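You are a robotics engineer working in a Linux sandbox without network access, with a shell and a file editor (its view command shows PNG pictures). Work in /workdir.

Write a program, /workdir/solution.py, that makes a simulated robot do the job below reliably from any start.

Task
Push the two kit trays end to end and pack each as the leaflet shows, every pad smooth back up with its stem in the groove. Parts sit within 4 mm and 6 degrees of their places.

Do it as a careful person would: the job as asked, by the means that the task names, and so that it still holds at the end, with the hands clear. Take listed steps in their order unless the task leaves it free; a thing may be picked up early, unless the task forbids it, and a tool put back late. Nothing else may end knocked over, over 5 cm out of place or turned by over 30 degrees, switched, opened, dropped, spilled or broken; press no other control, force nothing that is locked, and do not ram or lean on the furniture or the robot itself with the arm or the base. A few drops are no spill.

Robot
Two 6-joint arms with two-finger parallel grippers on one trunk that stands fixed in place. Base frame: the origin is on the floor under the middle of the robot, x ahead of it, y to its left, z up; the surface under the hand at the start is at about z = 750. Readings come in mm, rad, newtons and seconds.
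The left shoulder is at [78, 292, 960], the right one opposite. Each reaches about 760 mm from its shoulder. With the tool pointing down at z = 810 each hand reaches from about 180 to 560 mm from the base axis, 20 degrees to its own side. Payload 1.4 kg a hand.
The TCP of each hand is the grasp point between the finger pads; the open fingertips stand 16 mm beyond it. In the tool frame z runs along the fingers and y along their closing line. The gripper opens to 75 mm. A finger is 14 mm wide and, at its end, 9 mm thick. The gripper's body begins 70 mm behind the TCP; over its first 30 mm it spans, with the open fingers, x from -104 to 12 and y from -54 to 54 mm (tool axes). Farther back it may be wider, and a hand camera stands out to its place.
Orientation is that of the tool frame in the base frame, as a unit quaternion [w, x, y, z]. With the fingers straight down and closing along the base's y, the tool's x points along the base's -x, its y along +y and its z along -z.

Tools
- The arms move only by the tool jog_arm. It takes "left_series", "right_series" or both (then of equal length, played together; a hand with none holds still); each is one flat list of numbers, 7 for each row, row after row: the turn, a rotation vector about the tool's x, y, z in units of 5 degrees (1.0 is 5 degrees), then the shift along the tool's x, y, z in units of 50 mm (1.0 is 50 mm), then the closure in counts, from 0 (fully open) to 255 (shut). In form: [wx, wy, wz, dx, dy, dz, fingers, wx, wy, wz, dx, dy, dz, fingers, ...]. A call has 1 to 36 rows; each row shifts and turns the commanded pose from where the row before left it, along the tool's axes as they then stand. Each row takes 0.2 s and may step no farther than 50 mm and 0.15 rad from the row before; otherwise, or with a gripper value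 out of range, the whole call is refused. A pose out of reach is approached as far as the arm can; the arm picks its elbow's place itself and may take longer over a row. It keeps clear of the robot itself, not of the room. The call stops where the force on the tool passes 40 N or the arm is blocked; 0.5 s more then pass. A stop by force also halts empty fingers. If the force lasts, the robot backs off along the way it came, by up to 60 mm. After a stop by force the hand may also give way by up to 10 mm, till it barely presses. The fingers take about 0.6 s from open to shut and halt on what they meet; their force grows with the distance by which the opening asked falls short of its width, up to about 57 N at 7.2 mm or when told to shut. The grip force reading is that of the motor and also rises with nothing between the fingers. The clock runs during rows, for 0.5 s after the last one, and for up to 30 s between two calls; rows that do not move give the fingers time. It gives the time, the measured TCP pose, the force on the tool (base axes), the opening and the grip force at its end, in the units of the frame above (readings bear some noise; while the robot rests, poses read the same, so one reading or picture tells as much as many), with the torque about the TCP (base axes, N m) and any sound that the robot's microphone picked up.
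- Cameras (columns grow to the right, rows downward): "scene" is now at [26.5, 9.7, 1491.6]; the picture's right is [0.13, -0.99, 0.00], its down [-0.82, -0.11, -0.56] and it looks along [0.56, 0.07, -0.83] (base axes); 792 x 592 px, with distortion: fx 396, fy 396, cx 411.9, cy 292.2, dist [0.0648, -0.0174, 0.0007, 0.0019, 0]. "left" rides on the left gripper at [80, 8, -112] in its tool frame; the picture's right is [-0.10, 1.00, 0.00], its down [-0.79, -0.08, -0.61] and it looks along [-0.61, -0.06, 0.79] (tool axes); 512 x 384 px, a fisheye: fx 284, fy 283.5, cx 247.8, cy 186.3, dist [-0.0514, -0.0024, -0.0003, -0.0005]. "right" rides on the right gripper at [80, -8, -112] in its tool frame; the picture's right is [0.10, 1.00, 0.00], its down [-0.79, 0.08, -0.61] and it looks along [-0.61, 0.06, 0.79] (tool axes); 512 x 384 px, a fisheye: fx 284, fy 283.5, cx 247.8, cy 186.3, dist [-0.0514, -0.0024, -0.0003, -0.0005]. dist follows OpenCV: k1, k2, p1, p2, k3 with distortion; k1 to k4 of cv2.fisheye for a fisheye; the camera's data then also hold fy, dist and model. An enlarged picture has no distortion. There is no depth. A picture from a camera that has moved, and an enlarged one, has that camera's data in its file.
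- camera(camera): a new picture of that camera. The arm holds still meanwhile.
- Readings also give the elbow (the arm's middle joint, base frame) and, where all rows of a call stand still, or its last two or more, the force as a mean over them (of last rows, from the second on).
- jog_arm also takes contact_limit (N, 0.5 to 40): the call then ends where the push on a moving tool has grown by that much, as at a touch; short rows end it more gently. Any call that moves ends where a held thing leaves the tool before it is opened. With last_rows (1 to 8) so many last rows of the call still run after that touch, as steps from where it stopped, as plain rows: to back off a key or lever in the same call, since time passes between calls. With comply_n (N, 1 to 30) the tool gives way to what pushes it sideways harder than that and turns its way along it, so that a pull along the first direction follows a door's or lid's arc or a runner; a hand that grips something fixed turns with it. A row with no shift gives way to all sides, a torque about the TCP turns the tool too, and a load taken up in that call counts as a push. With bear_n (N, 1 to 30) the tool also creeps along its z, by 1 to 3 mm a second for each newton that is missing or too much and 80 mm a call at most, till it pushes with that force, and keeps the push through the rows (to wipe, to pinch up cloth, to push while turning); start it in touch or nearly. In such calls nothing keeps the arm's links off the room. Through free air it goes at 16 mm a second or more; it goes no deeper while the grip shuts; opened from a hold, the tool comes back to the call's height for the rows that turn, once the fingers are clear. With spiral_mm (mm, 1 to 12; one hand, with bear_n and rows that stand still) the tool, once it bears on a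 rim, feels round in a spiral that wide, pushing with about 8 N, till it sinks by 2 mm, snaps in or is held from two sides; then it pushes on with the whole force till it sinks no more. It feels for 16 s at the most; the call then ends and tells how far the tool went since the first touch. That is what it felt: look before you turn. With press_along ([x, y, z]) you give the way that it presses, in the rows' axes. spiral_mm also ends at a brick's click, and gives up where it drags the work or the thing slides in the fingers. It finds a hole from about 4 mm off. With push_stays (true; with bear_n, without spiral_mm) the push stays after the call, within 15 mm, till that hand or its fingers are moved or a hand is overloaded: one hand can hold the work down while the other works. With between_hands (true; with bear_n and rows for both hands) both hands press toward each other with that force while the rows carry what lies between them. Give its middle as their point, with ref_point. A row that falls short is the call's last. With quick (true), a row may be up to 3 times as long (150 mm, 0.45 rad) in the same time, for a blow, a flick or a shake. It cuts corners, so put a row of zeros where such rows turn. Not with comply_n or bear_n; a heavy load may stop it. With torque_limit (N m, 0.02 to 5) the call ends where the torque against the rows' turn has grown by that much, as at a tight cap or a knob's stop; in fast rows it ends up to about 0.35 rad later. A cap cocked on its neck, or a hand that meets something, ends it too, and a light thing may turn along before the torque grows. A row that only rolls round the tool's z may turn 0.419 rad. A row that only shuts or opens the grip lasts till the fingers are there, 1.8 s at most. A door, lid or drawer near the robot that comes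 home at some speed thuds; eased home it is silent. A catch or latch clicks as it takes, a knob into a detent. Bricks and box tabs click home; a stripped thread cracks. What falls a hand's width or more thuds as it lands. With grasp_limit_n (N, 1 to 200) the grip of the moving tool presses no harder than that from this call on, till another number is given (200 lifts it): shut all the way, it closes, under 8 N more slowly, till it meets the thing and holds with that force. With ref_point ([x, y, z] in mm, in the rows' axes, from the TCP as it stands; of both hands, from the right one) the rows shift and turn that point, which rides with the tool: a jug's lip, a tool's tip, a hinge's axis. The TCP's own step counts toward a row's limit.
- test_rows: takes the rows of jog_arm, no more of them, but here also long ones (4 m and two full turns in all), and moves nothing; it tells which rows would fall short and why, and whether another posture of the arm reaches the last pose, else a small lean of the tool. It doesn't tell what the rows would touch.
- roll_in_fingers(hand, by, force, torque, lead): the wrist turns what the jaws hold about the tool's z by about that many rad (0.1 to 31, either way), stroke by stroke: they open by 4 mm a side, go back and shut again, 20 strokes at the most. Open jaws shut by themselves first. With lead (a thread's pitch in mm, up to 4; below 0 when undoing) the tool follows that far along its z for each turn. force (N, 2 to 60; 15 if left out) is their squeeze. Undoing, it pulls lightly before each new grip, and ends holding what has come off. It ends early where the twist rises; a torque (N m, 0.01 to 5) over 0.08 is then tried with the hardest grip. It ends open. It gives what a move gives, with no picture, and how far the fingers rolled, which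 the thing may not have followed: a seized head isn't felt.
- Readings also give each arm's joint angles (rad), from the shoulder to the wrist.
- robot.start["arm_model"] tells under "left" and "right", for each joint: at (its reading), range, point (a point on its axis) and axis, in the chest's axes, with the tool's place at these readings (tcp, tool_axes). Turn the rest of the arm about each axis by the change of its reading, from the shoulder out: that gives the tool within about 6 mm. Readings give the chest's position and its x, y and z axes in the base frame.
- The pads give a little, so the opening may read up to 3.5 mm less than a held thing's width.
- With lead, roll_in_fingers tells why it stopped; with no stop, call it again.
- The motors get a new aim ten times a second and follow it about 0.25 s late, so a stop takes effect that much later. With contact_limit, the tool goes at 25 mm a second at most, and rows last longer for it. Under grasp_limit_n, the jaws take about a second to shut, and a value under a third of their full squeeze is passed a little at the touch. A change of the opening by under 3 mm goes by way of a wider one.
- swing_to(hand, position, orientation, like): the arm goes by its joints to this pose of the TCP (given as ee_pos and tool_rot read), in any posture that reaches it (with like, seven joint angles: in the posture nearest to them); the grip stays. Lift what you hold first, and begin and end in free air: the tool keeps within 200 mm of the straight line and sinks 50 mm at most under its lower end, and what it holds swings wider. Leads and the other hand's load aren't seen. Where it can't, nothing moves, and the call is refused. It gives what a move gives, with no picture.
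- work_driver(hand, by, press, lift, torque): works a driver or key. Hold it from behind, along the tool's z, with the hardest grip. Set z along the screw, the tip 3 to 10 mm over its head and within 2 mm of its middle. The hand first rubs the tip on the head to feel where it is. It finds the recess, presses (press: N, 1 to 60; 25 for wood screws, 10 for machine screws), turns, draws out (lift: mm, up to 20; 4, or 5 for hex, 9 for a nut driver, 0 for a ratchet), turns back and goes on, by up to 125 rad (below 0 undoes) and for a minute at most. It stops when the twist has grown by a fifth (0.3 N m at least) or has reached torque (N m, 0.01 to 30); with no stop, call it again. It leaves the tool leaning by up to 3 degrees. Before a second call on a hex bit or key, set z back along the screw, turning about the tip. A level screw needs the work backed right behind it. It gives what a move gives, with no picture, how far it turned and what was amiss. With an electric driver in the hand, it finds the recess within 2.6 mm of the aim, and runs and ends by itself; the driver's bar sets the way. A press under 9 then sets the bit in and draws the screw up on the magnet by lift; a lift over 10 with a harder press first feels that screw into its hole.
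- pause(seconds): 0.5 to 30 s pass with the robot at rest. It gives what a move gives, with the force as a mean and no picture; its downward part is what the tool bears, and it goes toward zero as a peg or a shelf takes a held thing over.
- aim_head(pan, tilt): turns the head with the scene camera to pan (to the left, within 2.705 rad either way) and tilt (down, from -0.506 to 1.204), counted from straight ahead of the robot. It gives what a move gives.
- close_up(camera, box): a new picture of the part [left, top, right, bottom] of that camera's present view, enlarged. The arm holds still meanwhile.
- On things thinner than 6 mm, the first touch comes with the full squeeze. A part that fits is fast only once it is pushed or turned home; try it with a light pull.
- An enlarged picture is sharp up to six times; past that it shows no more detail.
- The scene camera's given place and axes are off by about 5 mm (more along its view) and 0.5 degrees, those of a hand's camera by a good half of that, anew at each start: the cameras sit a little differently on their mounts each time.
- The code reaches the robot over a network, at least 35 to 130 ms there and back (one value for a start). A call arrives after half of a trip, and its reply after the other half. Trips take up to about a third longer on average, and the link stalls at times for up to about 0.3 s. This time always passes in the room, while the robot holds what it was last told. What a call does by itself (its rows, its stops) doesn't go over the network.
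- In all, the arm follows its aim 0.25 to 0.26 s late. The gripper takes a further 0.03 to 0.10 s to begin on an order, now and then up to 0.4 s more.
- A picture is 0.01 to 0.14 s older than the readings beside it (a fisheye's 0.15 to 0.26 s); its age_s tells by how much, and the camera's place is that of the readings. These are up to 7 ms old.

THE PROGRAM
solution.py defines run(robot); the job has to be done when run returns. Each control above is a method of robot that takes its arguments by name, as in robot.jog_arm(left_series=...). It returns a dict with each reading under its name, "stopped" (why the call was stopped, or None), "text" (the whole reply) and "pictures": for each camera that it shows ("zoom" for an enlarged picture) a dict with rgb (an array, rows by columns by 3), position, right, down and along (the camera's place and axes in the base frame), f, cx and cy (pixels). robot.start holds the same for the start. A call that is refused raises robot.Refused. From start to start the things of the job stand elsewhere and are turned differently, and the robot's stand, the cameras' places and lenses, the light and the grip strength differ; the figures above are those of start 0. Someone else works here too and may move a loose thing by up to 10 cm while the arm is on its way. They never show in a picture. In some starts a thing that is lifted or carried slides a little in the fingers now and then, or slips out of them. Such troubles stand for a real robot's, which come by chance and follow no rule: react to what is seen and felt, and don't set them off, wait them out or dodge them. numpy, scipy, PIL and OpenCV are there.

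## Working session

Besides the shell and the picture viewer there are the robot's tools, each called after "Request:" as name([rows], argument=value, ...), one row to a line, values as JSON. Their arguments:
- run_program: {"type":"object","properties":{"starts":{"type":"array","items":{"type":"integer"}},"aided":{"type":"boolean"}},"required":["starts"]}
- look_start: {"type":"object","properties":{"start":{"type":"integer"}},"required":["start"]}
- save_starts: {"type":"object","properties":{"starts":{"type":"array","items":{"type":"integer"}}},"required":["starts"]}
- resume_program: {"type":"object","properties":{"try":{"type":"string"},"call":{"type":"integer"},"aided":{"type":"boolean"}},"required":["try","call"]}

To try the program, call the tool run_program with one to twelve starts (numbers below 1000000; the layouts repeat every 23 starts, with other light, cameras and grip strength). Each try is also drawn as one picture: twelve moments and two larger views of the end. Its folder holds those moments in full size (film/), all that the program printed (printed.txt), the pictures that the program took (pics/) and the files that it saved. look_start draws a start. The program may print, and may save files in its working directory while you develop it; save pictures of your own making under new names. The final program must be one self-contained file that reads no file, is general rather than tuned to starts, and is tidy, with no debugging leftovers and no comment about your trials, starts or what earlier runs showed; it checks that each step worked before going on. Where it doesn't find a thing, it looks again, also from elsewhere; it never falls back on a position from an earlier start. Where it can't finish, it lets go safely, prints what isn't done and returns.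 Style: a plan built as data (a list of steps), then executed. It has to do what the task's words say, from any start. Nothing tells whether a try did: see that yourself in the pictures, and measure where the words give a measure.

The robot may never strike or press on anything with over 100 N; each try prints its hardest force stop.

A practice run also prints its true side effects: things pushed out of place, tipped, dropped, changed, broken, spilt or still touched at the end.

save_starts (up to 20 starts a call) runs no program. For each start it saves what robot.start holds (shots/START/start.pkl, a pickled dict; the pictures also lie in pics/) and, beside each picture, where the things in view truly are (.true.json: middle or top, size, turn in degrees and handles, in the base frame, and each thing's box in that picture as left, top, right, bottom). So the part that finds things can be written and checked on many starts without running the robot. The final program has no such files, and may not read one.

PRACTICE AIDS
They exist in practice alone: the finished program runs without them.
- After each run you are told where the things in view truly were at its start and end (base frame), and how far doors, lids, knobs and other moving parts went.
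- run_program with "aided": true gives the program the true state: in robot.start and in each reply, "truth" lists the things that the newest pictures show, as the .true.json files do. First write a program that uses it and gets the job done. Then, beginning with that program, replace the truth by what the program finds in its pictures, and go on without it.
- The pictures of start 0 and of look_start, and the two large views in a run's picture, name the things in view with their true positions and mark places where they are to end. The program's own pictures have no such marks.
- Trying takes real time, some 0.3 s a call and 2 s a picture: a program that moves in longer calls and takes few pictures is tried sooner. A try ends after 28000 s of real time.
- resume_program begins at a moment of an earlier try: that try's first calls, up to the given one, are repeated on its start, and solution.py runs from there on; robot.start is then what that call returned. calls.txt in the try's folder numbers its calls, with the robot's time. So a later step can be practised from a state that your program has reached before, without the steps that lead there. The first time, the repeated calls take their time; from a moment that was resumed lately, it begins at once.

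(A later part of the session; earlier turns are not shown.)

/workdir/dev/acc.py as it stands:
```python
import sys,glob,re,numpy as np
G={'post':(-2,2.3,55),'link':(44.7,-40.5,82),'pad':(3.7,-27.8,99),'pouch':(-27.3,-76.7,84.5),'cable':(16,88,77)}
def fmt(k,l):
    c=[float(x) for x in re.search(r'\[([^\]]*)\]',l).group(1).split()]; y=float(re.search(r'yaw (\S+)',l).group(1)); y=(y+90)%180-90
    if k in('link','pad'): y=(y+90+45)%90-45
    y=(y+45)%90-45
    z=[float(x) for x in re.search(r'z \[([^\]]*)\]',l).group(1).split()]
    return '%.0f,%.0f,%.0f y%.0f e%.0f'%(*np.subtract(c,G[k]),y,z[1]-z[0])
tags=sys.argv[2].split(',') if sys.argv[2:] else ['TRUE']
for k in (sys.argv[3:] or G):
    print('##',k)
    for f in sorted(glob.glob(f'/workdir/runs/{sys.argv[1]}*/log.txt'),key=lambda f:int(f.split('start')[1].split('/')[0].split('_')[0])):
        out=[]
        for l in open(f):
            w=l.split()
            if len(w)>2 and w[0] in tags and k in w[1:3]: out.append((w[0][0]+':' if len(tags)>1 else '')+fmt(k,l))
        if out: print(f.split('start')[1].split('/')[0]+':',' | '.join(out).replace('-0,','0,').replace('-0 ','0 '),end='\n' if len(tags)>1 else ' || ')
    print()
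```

Request:
run_program(starts=[1,2,7,9,11,12,13,16,19,20,21,22], aided=true)

```text
start 1: the program ran to its end; ended at 751 s after 599 calls; force stops 0; side effects: none; picture: runs/063_start1/film.png
truly, at the start (base frame, mm): kit post middle [568.0, 100.0, 804.0], turned 0.0 degrees; kit link arm middle [322.0, -417.0, 764.0], turned -90.0 degrees; kit charging pad middle [402.0, 349.0, 788.0], turned -89.0 degrees; kit screw pouch middle [526.0, -425.0, 771.0], turned -92.0 degrees; kit cable bundle middle [419.0, -421.0, 764.0], turned -94.0 degrees; kit tray middle [401.0, -200.0, 801.0], turned -80.0 degrees; kit post middle [568.0, -145.0, 804.0], turned 0.0 degrees; kit link arm middle [370.0, -419.0, 764.0], turned -93.0 degrees; kit charging pad middle [547.0, 343.0, 788.0], turned -94.0 degrees; kit screw pouch middle [576.0, -427.0, 771.0], turned -92.0 degrees; kit cable bundle middle [475.0, -423.0, 764.0], turned -91.0 degrees; kit tray middle [388.0, 130.0, 801.0], turned -90.0 degrees; small parts board middle [441.0, -422.0, 759.0], turned -92.0 degrees; post rest middle [558.0, -25.0, 775.0], turned -90.0 degrees; pad rest middle [475.0, 346.0, 767.0], turned -92.0 degrees
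truly, at the end (base frame, mm): kit post middle [387.0, 133.0, 805.0], turned 0.0 degrees; kit link arm middle [433.0, -142.0, 832.0], turned -90.0 degrees; kit charging pad middle [395.0, 109.0, 854.0], turned -90.0 degrees; kit screw pouch middle [365.0, 55.0, 836.0], turned 0.0 degrees; kit cable bundle middle [408.0, 221.0, 827.0], turned 0.0 degrees; kit tray middle [389.0, -104.0, 801.0], turned -90.0 degrees; kit post middle [387.0, -101.0, 805.0], turned 0.0 degrees; kit link arm middle [436.0, 92.0, 832.0], turned -90.0 degrees; kit charging pad middle [393.0, -133.0, 849.0], turned -89.0 degrees; kit screw pouch middle [362.0, -180.0, 836.0], turned 0.0 degrees; kit cable bundle middle [406.0, -14.0, 827.0], turned 0.0 degrees; kit tray middle [391.0, 131.0, 801.0], turned -90.0 degrees; small parts board middle [441.0, -422.0, 759.0], turned -92.0 degrees; pad rest middle [475.0, 346.0, 767.0], turned -92.0 degrees
== end call 599 t 750 real 1572

start 2: the program ran to its end; ended at 933 s after 733 calls; force stops 0; side effects: none; picture: runs/063_start2/film.png
truly, at the start (base frame, mm): kit post middle [568.0, -1.0, 804.0], turned 0.0 degrees; kit link arm middle [319.0, -545.0, 764.0], turned -87.0 degrees; kit charging pad middle [375.0, 267.0, 788.0], turned -65.0 degrees; kit screw pouch middle [524.0, -542.0, 771.0], turned -89.0 degrees; kit cable bundle middle [417.0, -544.0, 764.0], turned -91.0 degrees; kit tray middle [385.0, -310.0, 801.0], turned -79.0 degrees; kit post middle [568.0, -246.0, 804.0], turned 0.0 degrees; kit link arm middle [367.0, -544.0, 764.0], turned -90.0 degrees; kit charging pad middle [509.0, 322.0, 788.0], turned -70.0 degrees; kit screw pouch middle [574.0, -542.0, 771.0], turned -89.0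 degrees; kit cable bundle middle [473.0, -543.0, 764.0], turned -88.0 degrees; kit tray middle [387.0, 4.0, 801.0], turned -86.0 degrees; small parts board middle [439.0, -544.0, 759.0], turned -89.0 degrees; pad rest middle [442.0, 295.0, 767.0], turned -68.0 degrees; post rest middle [558.0, -125.0, 775.0], turned -90.0 degrees
truly, at the end (base frame, mm): kit post middle [382.0, 80.0, 805.0], turned 2.0 degrees; kit link arm middle [437.0, -203.0, 832.0], turned -89.0 degrees; kit charging pad middle [391.0, 50.0, 849.0], turned -88.0 degrees; kit screw pouch middle [362.0, -1.0, 836.0], turned 2.0 degrees; kit cable bundle middle [401.0, 166.0, 827.0], turned 2.0 degrees; kit tray middle [393.0, -163.0, 801.0], turned -89.0 degrees; kit post middle [391.0, -160.0, 805.0], turned 1.0 degrees; kit link arm middle [431.0, 37.0, 832.0], turned -88.0 degrees; kit charging pad middle [397.0, -191.0, 849.0], turned -90.0 degrees; kit screw pouch middle [367.0, -239.0, 836.0], turned 1.0 degrees; kit cable bundle middle [408.0, -77.0, 827.0], turned 5.0 degrees; kit tray middle [386.0, 77.0, 801.0], turned -88.0 degrees; small parts board middle [439.0, -544.0, 759.0], turned -89.0 degrees; pad rest middle [442.0, 295.0, 767.0], turned -68.0 degrees
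== end call 733 t 932 real 1905

start 7: the program ran to its end; ended at 824 s after 617 calls; force stops 0; side effects: none; picture: runs/063_start7/film.png
truly, at the start (base frame, mm): kit post middle [518.0, 49.0, 804.0], turned 0.0 degrees; kit link arm middle [272.0, -480.0, 764.0], turned -92.0 degrees; kit charging pad middle [347.0, 339.0, 788.0], turned -101.0 degrees; kit screw pouch middle [477.0, -494.0, 771.0], turned -94.0 degrees; kit cable bundle middle [370.0, -487.0, 764.0], turned -96.0 degrees; kit tray middle [360.0, -229.0, 801.0], turned -91.0 degrees; kit post middle [518.0, -196.0, 804.0], turned 0.0 degrees; kit link arm middle [320.0, -483.0, 764.0], turned -95.0 degrees; kit charging pad middle [488.0, 305.0, 788.0], turned -106.0 degrees; kit screw pouch middle [526.0, -498.0, 771.0], turned -94.0 degrees; kit cable bundle middle [420.0, -513.0, 764.0], turned 74.0 degrees; kit tray middle [338.0, 80.0, 801.0], turned -90.0 degrees; post rest middle [508.0, -75.0, 775.0], turned -90.0 degrees; pad rest middle [418.0, 322.0, 767.0], turned -104.0 degrees; leaflet middle [662.0, -77.0, 1017.0], turned -90.0 degrees; small parts board middle [392.0, -489.0, 759.0], turned -94.0 degrees
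truly, at the end (base frame, mm): kit post middle [336.0, 109.0, 805.0], turned -2.0 degrees; kit link arm middle [378.0, -175.0, 832.0], turned -92.0 degrees; kit charging pad middle [343.0, 76.0, 849.0], turned -91.0 degrees; kit screw pouch middle [311.0, 30.0, 836.0], turned -1.0 degrees; kit cable bundle middle [357.0, 190.0, 827.0], turned 3.0 degrees; kit tray middle [334.0, -132.0, 801.0], turned -91.0 degrees; kit post middle [332.0, -128.0, 805.0], turned -2.0 degrees; kit link arm middle [382.0, 67.0, 832.0], turned -91.0 degrees; kit charging pad middle [339.0, -159.0, 849.0], turned -91.0 degrees; kit screw pouch middle [306.0, -207.0, 835.0], turned -1.0 degrees; kit cable bundle middle [353.0, -44.0, 827.0], turned 0.0 degrees; kit tray middle [339.0, 105.0, 801.0], turned -91.0 degrees; small parts board middle [392.0, -489.0, 759.0], turned -94.0 degrees; pad rest middle [418.0, 322.0, 767.0], turned -104.0 degrees
VISION missed 1 post head
== end call 617 t 824 real 1610

start 9: the program ran to its end; ended at 1083 s after 848 calls; force stops 0; side effects: none; picture: runs/063_start9/film.png
truly, at the start (base frame, mm): kit post middle [568.0, 199.0, 804.0], turned 0.0 degrees; kit link arm middle [319.0, -352.0, 764.0], turned -84.0 degrees; kit charging pad middle [379.0, 477.0, 788.0], turned -82.0 degrees; kit screw pouch middle [524.0, -338.0, 771.0], turned -86.0 degrees; kit cable bundle middle [417.0, -345.0, 764.0], turned -88.0 degrees; kit tray middle [371.0, -44.0, 801.0], turned -105.0 degrees; kit post middle [568.0, -46.0, 804.0], turned 0.0 degrees; kit link arm middle [367.0, -348.0, 764.0], turned -87.0 degrees; kit charging pad middle [524.0, 490.0, 788.0], turned -87.0 degrees; kit screw pouch middle [574.0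, -335.0, 771.0], turned -86.0 degrees; kit cable bundle middle [473.0, -342.0, 764.0], turned -85.0 degrees; kit tray middle [388.0, 230.0, 801.0], turned -90.0 degrees; small parts board middle [439.0, -344.0, 759.0], turned -86.0 degrees; pad rest middle [452.0, 483.0, 767.0], turned -85.0 degrees; post rest middle [558.0, 75.0, 775.0], turned -90.0 degrees; leaflet middle [715.0, 80.0, 1017.0], turned -90.0 degrees
truly, at the end (base frame, mm): kit post middle [388.0, 157.0, 805.0], turned 0.0 degrees; kit link arm middle [435.0, -124.0, 832.0], turned -89.0 degrees; kit charging pad middle [393.0, 130.0, 849.0], turned -90.0 degrees; kit screw pouch middle [363.0, 82.0, 835.0], turned 0.0 degrees; kit cable bundle middle [407.0, 247.0, 827.0], turned 2.0 degrees; kit tray middle [391.0, -81.0, 801.0], turned -89.0 degrees; kit post middle [390.0, -82.0, 805.0], turned 2.0 degrees; kit link arm middle [433.0, 116.0, 832.0], turned -90.0 degrees; kit charging pad middle [395.0, -110.0, 849.0], turned -89.0 degrees; kit screw pouch middle [366.0, -160.0, 835.0], turned 0.0 degrees; kit cable bundle middle [407.0, 8.0, 827.0], turned 1.0 degrees; kit tray middle [390.0, 159.0, 801.0], turned -90.0 degrees; pad rest middle [452.0, 483.0, 767.0], turned -85.0 degrees; small parts board middle [439.0, -344.0, 759.0], turned -86.0 degrees
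== end call 848 t 1083 real 2185

start 11: the program ran to its end; ended at 1100 s after 875 calls; force stops 0; side effects: none; picture: runs/063_start11/film.png
truly, at the start (base frame, mm): kit post middle [568.0, -1.0, 804.0], turned 0.0 degrees; kit link arm middle [328.0, -499.0, 764.0], turned -97.0 degrees; kit charging pad middle [363.0, 253.0, 788.0], turned -88.0 degrees; kit screw pouch middle [531.0, -532.0, 771.0], turned -99.0 degrees; kit cable bundle middle [425.0, -515.0, 764.0], turned -101.0 degrees; kit tray middle [393.0, -259.0, 801.0], turned -91.0 degrees; kit post middle [568.0, -246.0, 804.0], turned 0.0 degrees; kit link arm middle [376.0, -506.0, 764.0], turned -100.0 degrees; kit charging pad middle [508.0, 252.0, 788.0], turned -93.0 degrees; kit screw pouch middle [580.0, -540.0, 771.0], turned -99.0 degrees; kit cable bundle middle [480.0, -524.0, 764.0], turned -98.0 degrees; kit tray middle [388.0, 30.0, 801.0], turned -90.0 degrees; pad rest middle [436.0, 253.0, 767.0], turned -91.0 degrees; small parts board middle [447.0, -518.0, 759.0], turned -99.0 degrees
truly, at the end (base frame, mm): kit post middle [387.0, 75.0, 805.0], turned 4.0 degrees; kit link arm middle [443.0, -205.0, 832.0], turned -87.0 degrees; kit charging pad middle [392.0, 56.0, 855.0], turned -87.0 degrees; kit screw pouch middle [365.0, -6.0, 835.0], turned 3.0 degrees; kit cable bundle middle [400.0, 162.0, 827.0], turned 3.0 degrees; kit tray middle [397.0, -164.0, 801.0], turned -87.0 degrees; kit post middle [397.0, -162.0, 805.0], turned 3.0 degrees; kit link arm middle [433.0, 38.0, 832.0], turned -87.0 degrees; kit charging pad middle [402.0, -193.0, 849.0], turned -87.0 degrees; kit screw pouch middle [374.0, -241.0, 835.0], turned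 3.0 degrees; kit cable bundle middle [410.0, -75.0, 827.0], turned 3.0 degrees; kit tray middle [388.0, 73.0, 801.0], turned -87.0 degrees; small parts board middle [446.0, -518.0, 759.0], turned -99.0 degrees
== end call 875 t 1099 real 2345

start 12: the program ran to its end; ended at 715 s after 564 calls; force stops 0; side effects: none; picture: runs/063_start12/film.png
truly, at the start (base frame, mm): kit post middle [518.0, 99.0, 804.0], turned 0.0 degrees; kit link arm middle [272.0, -450.0, 764.0], turned -84.0 degrees; kit charging pad middle [340.0, 376.0, 788.0], turned -90.0 degrees; kit screw pouch middle [477.0, -437.0, 771.0], turned -86.0 degrees; kit cable bundle middle [370.0, -444.0, 764.0], turned -88.0 degrees; kit tray middle [344.0, -180.0, 801.0], turned -84.0 degrees; kit post middle [518.0, -146.0, 804.0], turned 0.0 degrees; kit link arm middle [320.0, -446.0, 764.0], turned -87.0 degrees; kit charging pad middle [484.0, 369.0, 788.0], turned -95.0 degrees; kit screw pouch middle [527.0, -433.0, 771.0], turned -86.0 degrees; kit cable bundle middle [426.0, -440.0, 764.0], turned -85.0 degrees; kit tray middle [338.0, 130.0, 801.0], turned -90.0 degrees; post rest middle [508.0, -25.0, 775.0], turned -90.0 degrees; leaflet middle [662.0, -17.0, 1017.0], turned -89.0 degrees; small parts board middle [392.0, -442.0, 759.0], turned -86.0 degrees; pad rest middle [413.0, 372.0, 767.0], turned -93.0 degrees
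truly, at the end (base frame, mm): kit post middle [335.0, 132.0, 805.0], turned -1.0 degrees; kit link arm middle [382.0, -146.0, 832.0], turned -91.0 degrees; kit charging pad middle [344.0, 103.0, 849.0], turned -90.0 degrees; kit screw pouch middle [312.0, 54.0, 836.0], turned 0.0 degrees; kit cable bundle middle [356.0, 218.0, 827.0], turned 1.0 degrees; kit tray middle [338.0, -105.0, 801.0], turned -91.0 degrees; kit post middle [336.0, -104.0, 805.0], turned 0.0 degrees; kit link arm middle [383.0, 92.0, 832.0], turned -90.0 degrees; kit charging pad middle [341.0, -133.0, 849.0], turned -90.0 degrees; kit screw pouch middle [310.0, -182.0, 835.0], turned -1.0 degrees; kit cable bundle middle [356.0, -17.0, 827.0], turned 0.0 degrees; kit tray middle [339.0, 130.0, 801.0], turned -90.0 degrees; small parts board middle [391.0, -442.0, 759.0], turned -86.0 degrees; pad rest middle [413.0, 372.0, 767.0], turned -93.0 degrees
== end call 564 t 715 real 1456

start 13: the program ran to its end; ended at 920 s after 754 calls; force stops 0; side effects: none; picture: runs/063_start13/film.png
truly, at the start (base frame, mm): kit post middle [618.0, 49.0, 804.0], turned 0.0 degrees; kit link arm middle [370.0, -494.0, 764.0], turned -83.0 degrees; kit charging pad middle [447.0, 323.0, 788.0], turned -93.0 degrees; kit screw pouch middle [574.0, -477.0, 771.0], turned -85.0 degrees; kit cable bundle middle [467.0, -486.0, 764.0], turned -87.0 degrees; kit tray middle [450.0, -257.0, 801.0], turned -92.0 degrees; kit post middle [618.0, -196.0, 804.0], turned 0.0 degrees; kit link arm middle [417.0, -490.0, 764.0], turned -86.0 degrees; kit charging pad middle [592.0, 309.0, 788.0], turned -98.0 degrees; kit screw pouch middle [624.0, -472.0, 771.0], turned -85.0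 degrees; kit cable bundle middle [523.0, -481.0, 764.0], turned -84.0 degrees; kit tray middle [438.0, 80.0, 801.0], turned -90.0 degrees; small parts board middle [489.0, -484.0, 759.0], turned -85.0 degrees; pad rest middle [520.0, 316.0, 767.0], turned -96.0 degrees
truly, at the end (base frame, mm): kit post middle [435.0, 112.0, 805.0], turned -2.0 degrees; kit link arm middle [477.0, -166.0, 832.0], turned -91.0 degrees; kit charging pad middle [440.0, 81.0, 849.0], turned -92.0 degrees; kit screw pouch middle [408.0, 33.0, 836.0], turned -2.0 degrees; kit cable bundle middle [451.0, -39.0, 828.0], turned 0.0 degrees; kit tray middle [433.0, -127.0, 801.0], turned -91.0 degrees; kit post middle [432.0, -124.0, 805.0], turned -2.0 degrees; kit link arm middle [480.0, 68.0, 832.0], turned -92.0 degrees; kit charging pad middle [436.0, -156.0, 849.0], turned -91.0 degrees; kit screw pouch middle [405.0, -204.0, 835.0], turned -1.0 degrees; kit cable bundle middle [455.0, 191.0, 832.0], turned 5.0 degrees; kit tray middle [438.0, 109.0, 801.0], turned -92.0 degrees; small parts board middle [488.0, -484.0, 759.0], turned -85.0 degrees
== end call 754 t 920 real 1922

start 16: the program ran to its end; ended at 779 s after 578 calls; force stops 0; side effects: none; picture: runs/063_start16/film.png
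truly, at the start (base frame, mm): kit post middle [618.0, 149.0, 804.0], turned 0.0 degrees; kit link arm middle [388.0, -355.0, 764.0], turned -88.0 degrees; kit charging pad middle [428.0, 395.0, 788.0], turned -71.0 degrees; kit screw pouch middle [593.0, -355.0, 771.0], turned -90.0 degrees; kit cable bundle middle [486.0, -355.0, 764.0], turned -92.0 degrees; kit tray middle [446.0, -120.0, 801.0], turned -82.0 degrees; kit post middle [618.0, -96.0, 804.0], turned 0.0 degrees; kit link arm middle [436.0, -355.0, 764.0], turned -91.0 degrees; kit charging pad middle [567.0, 436.0, 788.0], turned -76.0 degrees; kit screw pouch middle [643.0, -355.0, 771.0], turned -90.0 degrees; kit cable bundle middle [542.0, -355.0, 764.0], turned -89.0 degrees; kit tray middle [438.0, 180.0, 801.0], turned -90.0 degrees; small parts board middle [508.0, -355.0, 759.0], turned -90.0 degrees; pad rest middle [498.0, 416.0, 767.0], turned -74.0 degrees; post rest middle [608.0, 25.0, 775.0], turned -90.0 degrees
truly, at the end (base frame, mm): kit post middle [436.0, 151.0, 805.0], turned 1.0 degrees; kit link arm middle [485.0, -124.0, 832.0], turned -89.0 degrees; kit charging pad middle [444.0, 123.0, 849.0], turned -89.0 degrees; kit screw pouch middle [413.0, 74.0, 836.0], turned 1.0 degrees; kit cable bundle middle [453.0, 239.0, 827.0], turned 2.0 degrees; kit tray middle [441.0, -85.0, 801.0], turned -89.0 degrees; kit post middle [440.0, -84.0, 805.0], turned 2.0 degrees; kit link arm middle [483.0, 113.0, 832.0], turned -89.0 degrees; kit charging pad middle [445.0, -114.0, 849.0], turned -89.0 degrees; kit screw pouch middle [416.0, -165.0, 835.0], turned 1.0 degrees; kit cable bundle middle [456.0, 4.0, 827.0], turned 1.0 degrees; kit tray middle [438.0, 150.0, 801.0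], turned -89.0 degrees; pad rest middle [498.0, 416.0, 767.0], turned -74.0 degrees; small parts board middle [507.0, -355.0, 759.0], turned -90.0 degrees
== end call 578 t 778 real 1480

start 19: the program ran to its end; ended at 998 s after 737 calls; force stops 0; side effects: none; picture: runs/063_start19/film.png
truly, at the start (base frame, mm): kit post middle [618.0, 149.0, 804.0], turned 0.0 degrees; kit link arm middle [379.0, -382.0, 764.0], turned -89.0 degrees; kit charging pad middle [422.0, 414.0, 788.0], turned -78.0 degrees; kit screw pouch middle [584.0, -386.0, 771.0], turned -91.0 degrees; kit cable bundle middle [477.0, -384.0, 764.0], turned -93.0 degrees; kit tray middle [465.0, -85.0, 801.0], turned -87.0 degrees; kit post middle [618.0, -96.0, 804.0], turned 0.0 degrees; kit link arm middle [427.0, -383.0, 764.0], turned -92.0 degrees; kit charging pad middle [565.0, 437.0, 788.0], turned -83.0 degrees; kit screw pouch middle [634.0, -386.0, 771.0], turned -91.0 degrees; kit cable bundle middle [533.0, -385.0, 764.0], turned -90.0 degrees; kit tray middle [438.0, 180.0, 801.0], turned -90.0 degrees; small parts board middle [499.0, -384.0, 759.0], turned -91.0 degrees; pad rest middle [494.0, 426.0, 767.0], turned -81.0 degrees; post rest middle [608.0, 25.0, 775.0], turned -90.0 degrees
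truly, at the end (base frame, mm): kit post middle [431.0, 144.0, 805.0], turned 1.0 degrees; kit link arm middle [482.0, -130.0, 832.0], turned -89.0 degrees; kit charging pad middle [436.0, 120.0, 849.0], turned -88.0 degrees; kit screw pouch middle [404.0, 68.0, 833.0], turned 12.0 degrees; kit cable bundle middle [445.0, -117.0, 862.0], turned 2.0 degrees; kit tray middle [437.0, -94.0, 801.0], turned -89.0 degrees; kit post middle [436.0, -89.0, 805.0], turned 1.0 degrees; kit link arm middle [475.0, 107.0, 832.0], turned -89.0 degrees; kit charging pad middle [441.0, -123.0, 849.0], turned -88.0 degrees; kit screw pouch middle [412.0, -170.0, 835.0], turned 1.0 degrees; kit cable bundle middle [451.0, -8.0, 828.0], turned 7.0 degrees; kit tray middle [431.0, 146.0, 801.0], turned -89.0 degrees; pad rest middle [494.0, 426.0, 767.0], turned -81.0 degrees; small parts board middle [498.0, -385.0, 759.0], turned -91.0 degrees
VISION missed 1 tray head
VISION missed 1 tray hand
VISION missed 1 tray hand
VISION missed 1 cable head
VISION missed 1 cable hand
VISION missed 1 cable hand
VISION missed 1 cable hand
VISION missed 1 cable head
VISION missed 1 cable hand
VISION missed 1 cable hand
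VISION missed 1 cable hand
VISION missed 1 cable head
VISION missed 1 cable hand
VISION missed 1 cable hand
VISION missed 1 cable hand
VISION missed 1 cable head
VISION missed 1 cable hand
VISION missed 1 cable hand
VISION missed 1 cable hand
FAILED pack a cable into the left tray
== end call 737 t 997 real 1826

start 20: the program ran to its end; ended at 1138 s after 914 calls; force stops 0; side effects: none; picture: runs/063_start20/film.png
truly, at the start (base frame, mm): kit post middle [568.0, 99.0, 804.0], turned 0.0 degrees; kit link arm middle [326.0, -421.0, 764.0], turned -91.0 degrees; kit charging pad middle [394.0, 340.0, 788.0], turned -84.0 degrees; kit screw pouch middle [531.0, -433.0, 771.0], turned -93.0 degrees; kit cable bundle middle [424.0, -427.0, 764.0], turned -95.0 degrees; kit tray middle [404.0, -149.0, 801.0], turned -99.0 degrees; kit post middle [568.0, -146.0, 804.0], turned 0.0 degrees; kit link arm middle [374.0, -424.0, 764.0], turned -94.0 degrees; kit charging pad middle [539.0, 348.0, 788.0], turned -89.0 degrees; kit screw pouch middle [581.0, -435.0, 771.0], turned -93.0 degrees; kit cable bundle middle [480.0, -430.0, 764.0], turned -92.0 degrees; kit tray middle [388.0, 130.0, 801.0], turned -90.0 degrees; post rest middle [558.0, -25.0, 775.0], turned -90.0 degrees; small parts board middle [446.0, -428.0, 759.0], turned -93.0 degrees; pad rest middle [467.0, 344.0, 767.0], turned -87.0 degrees; leaflet middle [721.0, -17.0, 1017.0], turned -90.0 degrees
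truly, at the end (base frame, mm): kit post middle [382.0, 128.0, 806.0], turned -178.0 degrees; kit link arm middle [435.0, -147.0, 832.0], turned -89.0 degrees; kit charging pad middle [390.0, 99.0, 850.0], turned -89.0 degrees; kit screw pouch middle [361.0, 53.0, 836.0], turned 1.0 degrees; kit cable bundle middle [401.0, 216.0, 827.0], turned 1.0 degrees; kit tray middle [391.0, -107.0, 801.0], turned -90.0 degrees; kit post middle [390.0, -104.0, 805.0], turned 0.0 degrees; kit link arm middle [430.0, 87.0, 832.0], turned -89.0 degrees; kit charging pad middle [395.0, -136.0, 849.0], turned -89.0 degrees; kit screw pouch middle [364.0, -183.0, 835.0], turned 0.0 degrees; kit cable bundle middle [407.0, -18.0, 827.0], turned 0.0 degrees; kit tray middle [386.0, 128.0, 801.0], turned -89.0 degrees; small parts board middle [446.0, -428.0, 759.0], turned -93.0 degrees; pad rest middle [467.0, 344.0, 767.0], turned -87.0 degrees
FAILED check the left pouch
== end call 914 t 1137 real 2482

start 21: the program ran to its end; ended at 876 s after 690 calls; force stops 0; side effects: none; picture: runs/063_start21/film.png
truly, at the start (base frame, mm): kit post middle [618.0, 149.0, 804.0], turned 0.0 degrees; kit link arm middle [380.0, -344.0, 764.0], turned -98.0 degrees; kit charging pad middle [430.0, 418.0, 788.0], turned -74.0 degrees; kit screw pouch middle [582.0, -379.0, 771.0], turned -100.0 degrees; kit cable bundle middle [476.0, -361.0, 764.0], turned -102.0 degrees; kit tray middle [464.0, -89.0, 801.0], turned -86.0 degrees; kit post middle [618.0, -96.0, 804.0], turned 0.0 degrees; kit link arm middle [427.0, -352.0, 764.0], turned -101.0 degrees; kit charging pad middle [571.0, 452.0, 788.0], turned -79.0 degrees; kit screw pouch middle [631.0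, -387.0, 771.0], turned -100.0 degrees; kit cable bundle middle [531.0, -371.0, 764.0], turned -99.0 degrees; kit tray middle [413.0, 194.0, 801.0], turned 81.0 degrees; small parts board middle [498.0, -365.0, 759.0], turned -100.0 degrees; pad rest middle [501.0, 435.0, 767.0], turned -77.0 degrees
truly, at the end (base frame, mm): kit post middle [417.0, 151.0, 805.0], turned 1.0 degrees; kit link arm middle [465.0, 113.0, 832.0], turned -88.0 degrees; kit charging pad middle [424.0, 121.0, 849.0], turned -88.0 degrees; kit screw pouch middle [396.0, 73.0, 836.0], turned 2.0 degrees; kit cable bundle middle [434.0, 240.0, 827.0], turned 2.0 degrees; kit tray middle [430.0, -85.0, 801.0], turned -88.0 degrees; kit post middle [427.0, -84.0, 805.0], turned 3.0 degrees; kit link arm middle [476.0, -123.0, 832.0], turned -88.0 degrees; kit charging pad middle [435.0, -113.0, 849.0], turned -87.0 degrees; kit screw pouch middle [406.0, -162.0, 836.0], turned 2.0 degrees; kit cable bundle middle [443.0, 5.0, 827.0], turned 2.0 degrees; kit tray middle [420.0, 150.0, 801.0], turned -88.0 degrees; pad rest middle [501.0, 435.0, 767.0], turned -77.0 degrees; small parts board middle [498.0, -365.0, 759.0], turned -100.0 degrees
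== end call 690 t 876 real 1768

start 22: the program ran to its end; ended at 448 s after 365 calls; force stops 0; side effects: kit pad1 is still touched; picture: runs/063_start22/film.png
truly, at the start (base frame, mm): kit post middle [618.0, 49.0, 804.0], turned 0.0 degrees; kit link arm middle [369.0, -471.0, 764.0], turned -87.0 degrees; kit charging pad middle [428.0, 301.0, 788.0], turned -90.0 degrees; kit screw pouch middle [574.0, -469.0, 771.0], turned -89.0 degrees; kit cable bundle middle [467.0, -470.0, 764.0], turned -91.0 degrees; kit tray middle [453.0, -230.0, 801.0], turned -80.0 degrees; kit post middle [618.0, -196.0, 804.0], turned 0.0 degrees; kit link arm middle [417.0, -470.0, 764.0], turned -90.0 degrees; kit charging pad middle [573.0, 295.0, 788.0], turned -95.0 degrees; kit screw pouch middle [624.0, -469.0, 771.0], turned -89.0 degrees; kit cable bundle middle [543.0, -493.0, 764.0], turned -90.0 degrees; kit tray middle [438.0, 80.0, 801.0], turned -90.0 degrees; small parts board middle [489.0, -470.0, 759.0], turned -89.0 degrees; pad rest middle [501.0, 298.0, 767.0], turned -93.0 degrees
truly, at the end (base frame, mm): kit post middle [434.0, 108.0, 805.0], turned -2.0 degrees; kit link arm middle [474.0, -168.0, 832.0], turned -91.0 degrees; kit charging pad middle [447.0, 426.0, 943.0], turned -92.0 degrees; kit screw pouch middle [574.0, -469.0, 771.0], turned -89.0 degrees; kit cable bundle middle [467.0, -470.0, 764.0], turned -91.0 degrees; kit tray middle [430.0, -129.0, 801.0], turned -91.0 degrees; kit post middle [428.0, -126.0, 805.0], turned 0.0 degrees; kit link arm middle [453.0, 4.0, 861.0], turned -92.0 degrees; kit charging pad middle [573.0, 295.0, 788.0], turned -95.0 degrees; kit screw pouch middle [624.0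, -469.0, 771.0], turned -89.0 degrees; kit cable bundle middle [543.0, -493.0, 764.0], turned -90.0 degrees; kit tray middle [436.0, 107.0, 801.0], turned -91.0 degrees; pad rest middle [501.0, 298.0, 767.0], turned -93.0 degrees; small parts board middle [489.0, -470.0, 759.0], turned -89.0 degrees
VISION missed 1 link head
VISION missed 1 link hand
VISION missed 1 link hand
VISION missed 1 link hand
VISION missed 1 link head
VISION missed 1 link hand
VISION missed 1 link hand
VISION missed 1 link head
VISION missed 1 link hand
VISION missed 1 link hand
VISION missed 1 link hand
VISION missed 1 link head
VISION missed 1 link hand
VISION missed 1 link hand
FAILED pack a link into the left tray
CRASH AttributeError("'NoneType' object has no attribute 'frame'")
```

```bash
cd /workdir; python dev/sum.py 063 | cut -c1-330; python dev/acc.py 063 TRUE | cut -c1-200
```

```text
1 n10 pad 0,6,5 y0 e18 long
2 n10  long 2:89 11:98
7 n10  long
9 n10 pos 0,-4,0 y0 e95|lin -2,-3,0 y0 e17 long 12:167 16:114
     12 pouch 1 does not keep its slant
11 n10 pad -1,11,6 y0 e19|lin -2,3,0 y0 e16 long 15:94 16:137
     14 was stopped (stopped in row 4 (right hand): the ; 14 cable 2 is not where it was; 16 pouch 2 does not keep its slant
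12 n10  long
     10 pouch 1 is not properly between the fingers (0 m
13 n10 cab -2,-6,5 y7 e44 long 11:122
16 n10  long 2:98
     2 tray 2 is not where it was
19 n10 pos 2,-4,0 y0 e95|lin 0,4,0 y0 e17|pou -1,-1,-2 y11 e48|cab -8,-111,35 y1 e17|cab 0,-2,1 y6 e35 long 2:88 13:91
     13 was stopped (stopped in row 4 (left hand): the h; 13 can't reach there x4
20 n10 pos -2,-2,1 y1 e104|pou 1,2,2 y0 e51 long 4:122 16:280
     3 tray 2 is not where it was; 16 pouch 2 does not keep its slant x2
21 n10  long
22 n0  long 5:93
     2 did not get to its place; 5 was stopped (stopped in row 10 (left hand): the ; 5 can't reach there x4; 7 pad 2 does not go down into its place
## post
1: -2,0,0 y0 e95 | 0,1,0 y0 e95 || 2: -2,1,0 y0 e95 | 0,1,0 y0 e95 || 7: -1,2,0 y-1 e95 | 0,2,0 y-1 e95 || 9: 0,-4,0 y0 e95 | 1,-3,0 y1 e95 || 11: 1,0,0 y1 e95 | 2,0,0 y0 e95 || 12: -2,0,0 y-1 e95 | 0
## link
1: -1,2,0 y0 e16 | 0,2,0 y0 e16 || 2: -1,0,0 y0 e17 | -1,-1,0 y0 e17 || 7: 0,-2,0 y-1 e17 | -1,3,0 y0 e17 || 9: -2,-3,0 y0 e17 | -2,-2,0 y0 e17 || 11: -1,-3,0 y0 e17 | -2,3,0 y0 e16 || 12: 0,0,0 y0 e1
## pad
1: 0,6,5 y0 e18 | 0,-1,0 y1 e8 || 2: 0,1,0 y0 e8 | 0,0,0 y-1 e8 || 7: 1,-1,0 y0 e8 | 2,1,0 y0 e8 || 9: -1,-1,0 y0 e8 | 0,-1,0 y0 e8 || 11: -1,11,6 y0 e19 | 0,-1,0 y0 e8 || 12: 1,1,0 y0 e8 | 0,0,0 y1 e
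## pouch
1: 1,1,2 y0 e45 | 0,1,2 y0 e45 || 2: 1,0,2 y0 e46 | 0,1,2 y0 e45 || 7: 1,1,2 y0 e48 | 1,1,0 y0 e48 || 9: 0,0,0 y0 e45 | 1,-2,0 y-1 e46 || 11: 0,-1,0 y0 e45 | 0,1,0 y0 e46 || 12: 0,1,2 y0 e46 | 1,-1,0 
## cable
1: 1,2,0 y0 e32 | 1,2,0 y0 e33 || 2: 2,0,0 y0 e32 | 0,-2,0 y4 e34 || 7: 0,-3,0 y4 e34 | 2,0,0 y1 e33 || 9: 1,0,0 y2 e34 | 2,1,0 y0 e34 || 11: 1,0,0 y0 e33 | 2,0,0 y0 e33 || 12: 1,0,0 y1 e33 | 0,0,0 y1
```

```bash
cd /workdir; for r in 1 11; do echo "## $r"; grep -n "^== \|MOVED.*pad\|packed pad\|after pad" runs/063_start$r/log.txt | sed -n '/== 7/,$p' | cut -c1-150 | grep -B1 -v "== " | grep -v "^--"; done; cat dev/hy.py | head -20
```

```text
## 1
286:== 7 pack a pad into the left tray call 255 t 303 real 594 ROW [-0.5  0.2 -0. ]
312:    after pad true [  6. -26. 103.] belief err [-3.  -1.8 -4. ] yaw -90.0 tilt 3 z [ 95. 110.]
320:    packed pad true [  6. -26. 103.] belief err [-2.7 -0.1 -2.9] yaw -91.0 tilt 3 z [ 95. 110.]
321:== 8 pack a pad into the right tray call 284 t 339 real 685 ROW [-0.8  0.2 -0. ]
347:    after pad true [  6. -28.  99.] belief err [-3.   0.2 -0. ] yaw -90.0 tilt 0 z [ 95. 103.]
355:    packed pad true [  6. -28.  99.] belief err [-2.1  0.4  0.4] yaw -90.0 tilt 0 z [ 95. 103.]
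## 11
286:== 7 pack a pad into the left tray call 264 t 314 real 662 ROW [-0.5 -0.3 -0.4]
312:    after pad true [  4.4 -24.9 103. ] belief err [-1.4 -2.9 -4. ] yaw -90.0 tilt 3 z [ 95. 110.]
320:    packed pad true [  4.4 -24.9 103. ] belief err [-2.2 -2.  -3.9] yaw -90.0 tilt 3 z [ 95. 110.]
321:== 8 pack a pad into the right tray call 293 t 349 real 732 ROW [-1.1 -0.1 -0.3]
347:  MOVED call 320 kit charging pad [ 392. -193.  855.] -> [ 392. -193.  849.] yaw -91.0 tilt 0 z [845.0, 853.0]
348:    after pad true [  5.5 -26.9  99. ] belief err [-2.5 -0.9  0. ] yaw -90.0 tilt 0 z [ 95. 103.]
356:    packed pad true [  5.5 -26.9  99. ] belief err [-3.4 -0.4 -0. ] yaw -90.0 tilt 0 z [ 95. 103.]
418:== 11 straighten the left pouch call 381 t 472 real 961 ROW [-2.  -0.3 -0.3]
443:  MOVED call 427 kit charging pad [400.  48. 854.] -> [402.  56. 855.] yaw -93.0 tilt 6 z [845.0, 864.0]
451:== 13 pack a cable into the left tray call 440 t 547 real 1142 ROW [-2.  -0.3 -0.3]
484:  MOVED call 475 kit charging pad [402.  56. 855.] -> [402.  50. 854.] yaw -93.0 tilt 5 z [845.0, 864.0]
578:== 15 check that the trays still stand end to end call 545 t 694 real 1436 ROW [-3.3 -0.3 -0.2]
623:  MOVED call 586 kit charging pad [ 393. -193.  850.] -> [ 399. -193.  849.] yaw -88.0 tilt 0 z [845.0, 853.0]
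import sys,json,re,numpy as np,math
name=sys.argv[1]
for run in sys.argv[2:]:
    d=f'/workdir/runs/{run}/'; st=[(int(l.split(' call ')[1].split()[0]),l.split()[1]) for l in open(d+'log.txt') if re.match(r'== \d',l)]
    H={}
    for l in open(d+'truth.jsonl'):
        n,t,T,_=json.loads(l); step=[i for c,i in st if c<=n][-1]
        for k in [x for x in T if x[0]=='kit tray']:
            for x in T:
                if name in x[0] and abs(x[1][0]-k[1][0])<60 and abs(x[1][1]-k[1][1])<110 and x[1][2]<860:
                    h=math.radians(k[2]+90); dx,dy=np.subtract(x[1],k[1])[:2]
                    H.setdefault('L' if k[1][1]>0 else 'R',{})[step]='%.0f,%.0f,e%.0f'%(dx*math.cos(h)+dy*math.sin(h),-dx*math.sin(h)+dy*math.cos(h),x[4][1]-x[4][0])
    for s,h in H.items():
        out=[];last=None
        for i,v in h.items():
            if v!=last: out.append(f'#{i} {v}')
            last=v
        print(run[4:],s,' '.join(out))
```

```bash
cd /workdir; sed -n '296,320p' runs/063_start1/log.txt | cut -c1-170; sed -n '303,320p' runs/063_start11/log.txt | cut -c1-170; grep -h "before pad" runs/063*/log.txt | awk '{print $4,$5,$6,$7,$10,$11,$12}' | tr '\n' ';'
```

```text
  v104 s pad 1: None 0.00 L0 d=[0.0, 0.0, 0.0, 0.0, 0.0, 0.0]
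  v104 s tray 1: True 0.45/0.93 L444 d=[0.1, -0.0, 0.0, 0.0, 0.0, 0.0]
    belief pad true [ -1. -24. 147.] belief err [-0.7 -1.1 -0.3] yaw -89.0 tilt 7 z [135. 159.]
  settle l x1 [0.8, 0.2, 0.8, 0.3, -0.2, -0.1]
  v105 l pad 1: True 0.92 L225 d=[-0.2, -0.1, 0.1, -0.0, 0.0, 0.1]
  v105 l tray 1: True 0.90 L636 d=[0.8, 0.4, 0.1, -0.0, 0.0, 0.1]
  v106 s pad 1: True 0.82 L66 d=[0.0, 0.1, 0.0, -0.0, -0.0, 0.0]
  v106 s tray 1: True 0.42/0.91 L416 d=[0.1, -0.0, 0.0, 0.0, 0.0, 0.0]
    belief pad true [  1. -28. 123.] belief err [-0.  -0.3  0.3] yaw -90.0 tilt 6 z [112. 135.]
  settle l x0 [-0.1, -0.5, 0.8, 0.2, -0.3, -0.1]
  settle l x1 [-0.2, -0.9, -0.7, -0.1, -0.3, -0.2]
  press l x1 [-0.5, -0.7, 0.7, -0.1, -0.2, -0.1] F [-1.6  0.5  1.5]
  press l x1 [-0.7, 0.2, 0.9, -0.0, 0.2, -0.2] F [-4.   2.7 -0.8]
  press l x2 [-0.1, 0.0, 2.1, -0.1, -0.1, 0.1] F [ 2.4 -1.1 -0.1]
  release at [1.9, 0.1, 4.5, -0.1, 2.4, 0.1] F [ 2.4 -1.1 -0.1]
    before pad true [  6. -26. 104.] belief err [-0.9 -1.7 -0. ] yaw -90.0 tilt 2 z [ 97. 110.]
    after pad true [  6. -26. 103.] belief err [-3.  -1.8 -4. ] yaw -90.0 tilt 3 z [ 95. 110.]
  open 12: gap 11.6 force 0.2 hand moved [0.1, 0.0, -1.6, -0.2, -0.4, -0.0]
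  v107 l tray 1: True 0.94 L752 d=[2.0, -0.8, 0.3, -0.1, -0.2, 0.1]
  v107 l pad 1: True 0.59/0.69 L252 d=[0.3, 1.6, 1.2, -0.3, -0.2, -0.9]
  v108 s tray 2: True 0.90 L752 d=[0.1, -0.0, -0.0, -0.0, 0.0, 0.0]
  v108 s tray 1: True 0.51/0.87 L460 d=[0.1, 0.0, -0.0, -0.0, 0.0, 0.0]
  v108 s pad 1: None 0.00 L0 d=[0.0, 0.0, 0.0, 0.0, 0.0, 0.0]
 PACKED pad 1 off [0.3, 1.6, 1.2, -0.2, -0.2, -0.8] tray [385.0, 129.5, 749.7, -0.0, 0.1, -0.3]
    packed pad true [  6. -26. 103.] belief err [-2.7 -0.1 -2.9] yaw -91.0 tilt 3 z [ 95. 110.]
  v103 s tray 2: True 0.47/0.85 L468 d=[0.2, -0.1, -0.0, -0.0, 0.0, -0.0]
    belief pad true [  1.5 -27.  124. ] belief err [ 0.1 -1.2 -1.2] yaw -90.0 tilt 7 z [113. 135.]
  settle l x0 [0.6, -0.5, 0.8, 0.1, 0.2, 0.2]
  settle l x1 [-0.3, -0.0, -0.5, 0.2, 0.1, 0.1]
  press l x1 [0.7, -0.3, -0.7, 0.1, 0.1, 0.1] F [ 0.7 -1.   1.3]
  press l x1 [-0.6, -0.7, -0.0, -0.2, 0.1, 0.3] F [-4.3  1.8 -1.7]
  press l x2 [0.3, 0.1, -0.2, -0.1, -0.2, 0.1] F [ 3.5 -2.1 -1.1]
  release at [2.4, 0.2, 2.4, -0.1, 2.3, 0.1] F [ 3.5 -2.1 -1.1]
    before pad true [  4.4 -24.9 104. ] belief err [ 1.1 -2.7 -2.2] yaw -89.0 tilt 2 z [ 97. 110.]
    after pad true [  4.4 -24.9 103. ] belief err [-1.4 -2.9 -4. ] yaw -90.0 tilt 3 z [ 95. 110.]
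  open 12: gap 12.6 force 0.0 hand moved [-1.6, 0.6, -0.3, 0.3, 0.2, -0.2]
  v104 l tray 2: True 0.84 L672 d=[4.0, -0.0, -0.7, -0.1, -0.2, -0.0]
  v104 l pad 2: True 0.67/0.71 L240 d=[-0.6, 1.1, 0.1, 0.5, 0.1, 0.7]
  v105 s tray 1: True 0.89 L752 d=[0.0, -0.0, -0.0, 0.0, 0.0, -0.0]
  v105 s tray 2: True 0.46/0.85 L520 d=[0.2, 0.0, -0.0, 0.0, 0.0, -0.0]
  v105 s pad 2: None 0.00 L0 d=[0.0, 0.0, 0.0, 0.0, 0.0, 0.0]
 PACKED pad 2 off [-0.7, 1.1, 0.1, 0.5, -0.0, 0.7] tray [400.7, 73.0, 750.3, -0.0, 0.4, -0.7]
    packed pad true [  4.4 -24.9 103. ] belief err [-2.2 -2.  -3.9] yaw -90.0 tilt 3 z [ 95. 110.]
[ 6. -26. 104.] [-0.9 -1.7 -0.;[ 6. -28. 103.] [-1.4 -0.1 -0.4];[ 4.4 -24.9 104. err [ 1.1;[ 5.5 -26.9 105. err [ 0.3;[ 6. -27. 103.] [-0.8 -1.1 -0.5];[ 5.5 -28.9 103. err [-0.4 0.1;[ 5.9 -26.8 102. err [-0.8 -1.4;[ 5.5 -29.9 107. err [-0.1 0.2;[ 5.5 -27.1 103. err [ 0.2;[ 5.5 -29.1 102. err [-0.6 0.7;[ 6.5 -27.1 103. err [-2. -0.7;[ 5. -28.2 102. err [ 1.2;[ 5. -28.2 103. err [ 1.1;[ 6.5 -27.1 102. err [-0.7 -0.6;[ 3.5 -27.1 103. err [ 1.7;[ 4.5 -29.1 105. err [ 0.5;[ 6.1 -27.2 103. err [-1.5 -0.6;[ 5.6 -26.3 102. err [-1.4 -1.6;[ 5.5 -27.9 104. err [ 0.1;[ 5.5 -27.9 105. err [ 0.6;[ 5. -28. 103.] [ 0.1 -0.1;[ 5.5 -27.1 103. err [-0.9 -1.9;
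```

```bash
cd /workdir; for r in 11 19 22; do echo "## $r"; grep -v "^  v\|settle\|hand in thing\|REPLY\|press\|VISION" runs/063_start$r/log.txt | grep -B5 -A4 "STOPPED.*held thing left" | cut -c1-140 | sed 's/; the commanded.*//' | head -14; done
```

```text
## 11
 PACKED cable 1 off [4.3, -0.6, 2.2, 0.1, 0.7, 2.1] tray [403.7, 71.2, 749.9, -0.0, 0.4, -1.7]
    packed cable true [16.5 88.3 77. ] belief err [ 2.  -0.2  2.3] yaw 2.0 tilt 11 z [61. 94.]
== 14 pack a cable into the right tray call 491 t 619 real 1311 ROW [-2.9 -0.3 -0.2]
 pick cable 2 right room 58 at [483.3, -526.9, 756.0, 0.1, -0.2, -97.8] grip [-1.9, 0.5, 20.9, 0.0, -20.0, 0.0]
  open 0: gap 17.6 force 23.5 hand moved [0.5, -0.1, -1.5, -0.2, -0.2, -0.1]
  STOPPED stopped in row 4 (right hand): the held thing left the tool
pack a cable into the right tray: the right arm was stopped (stopped in row 4 (right hand): the held thing left the tool
  MOVED call 502 kit cable bundle [ 480. -523.  764.] -> [ 476. -534.  764.] yaw -100.0 tilt 0 z [756.0, 773.0]
 pick cable 2 right room 57 at [477.4, -538.4, 756.0, 0.6, -0.4, -100.9] grip [-1.9, 0.5, 20.9, 0.0, -20.0, 0.0]
  MOVED call 509 kit cable bundle [ 476. -534.  764.] -> [ 507. -533.  764.] yaw -97.0 tilt 0 z [756.0, 773.0]
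## 19
    before cable true [ 10.1 -26.4 114. ] belief err [ 2.2 -0.6 -0.6] yaw -1.0 tilt 1 z [104. 123.]
    after cable true [ 11.1 -26.4 112. ] belief err [ 2.4 -0.6 -0.5] yaw -1.0 tilt 0 z [103. 120.]
  open 22: gap 22.2 force 0.0 hand moved [0.4, 0.4, -1.4, 0.1, -0.2, 0.0]
 pick cable 1 left room 18 at [449.8, -116.1, 854.3, -0.0, 0.6, 1.3] grip [-6.4, 1.7, 20.6, -3.9, -35.0, 1.2]
  open 0: gap 15.9 force 20.5 hand moved [0.7, -0.4, 4.8, -0.5, -0.4, -0.0]
  STOPPED stopped in row 4 (left hand): the held thing left the tool
pack a cable into the left tray: the left arm was stopped (stopped in row 4 (left hand): the held thing left the tool
pack a cable into the left tray: the right arm can't reach there
pack a cable into the left tray: the right arm can't reach there
pack a cable into the left tray: the right arm can't reach there
## 22
    after link true [-53. -18. 111.] belief err [ 5. -2. -3.] yaw -91.0 tilt 0 z [102. 119.]
  open 22: gap 21.7 force 0.0 hand moved [-0.8, -0.4, -2.3, -0.0, 0.1, -0.0]
 pick link 1 left room 18 at [377.8, -150.4, 850.3, -0.0, 0.0, -1.6] grip [-0.0, 1.9, 26.6, -23.5, -23.5, -87.8]
  open 0: gap 17.7 force 35.4 hand moved [0.1, -0.3, 0.2, -0.1, 0.1, 0.2]
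  lifted gap 17.7 F [-3.4  4.4 -1.7] lead [ 2.4  9.5 -6.2  5.1  3.2  1. ] bias [ 0.8 -3.4  1.8 -1.4 -0.5 -0.7] band [ 3.6 12.1  5.   4.5  8.
  STOPPED stopped in row 10 (left hand): the held thing left the tool
pack a link into the left tray: the left arm was stopped (stopped in row 10 (left hand): the held thing left the tool
  MOVED call 221 kit link arm [ 378. -147.  861.] -> [453.   4. 861.] yaw -91.0 tilt 0 z [852.0, 869.0]
pack a link into the left tray: the right arm can't reach there
pack a link into the left tray: the right arm can't reach there
```

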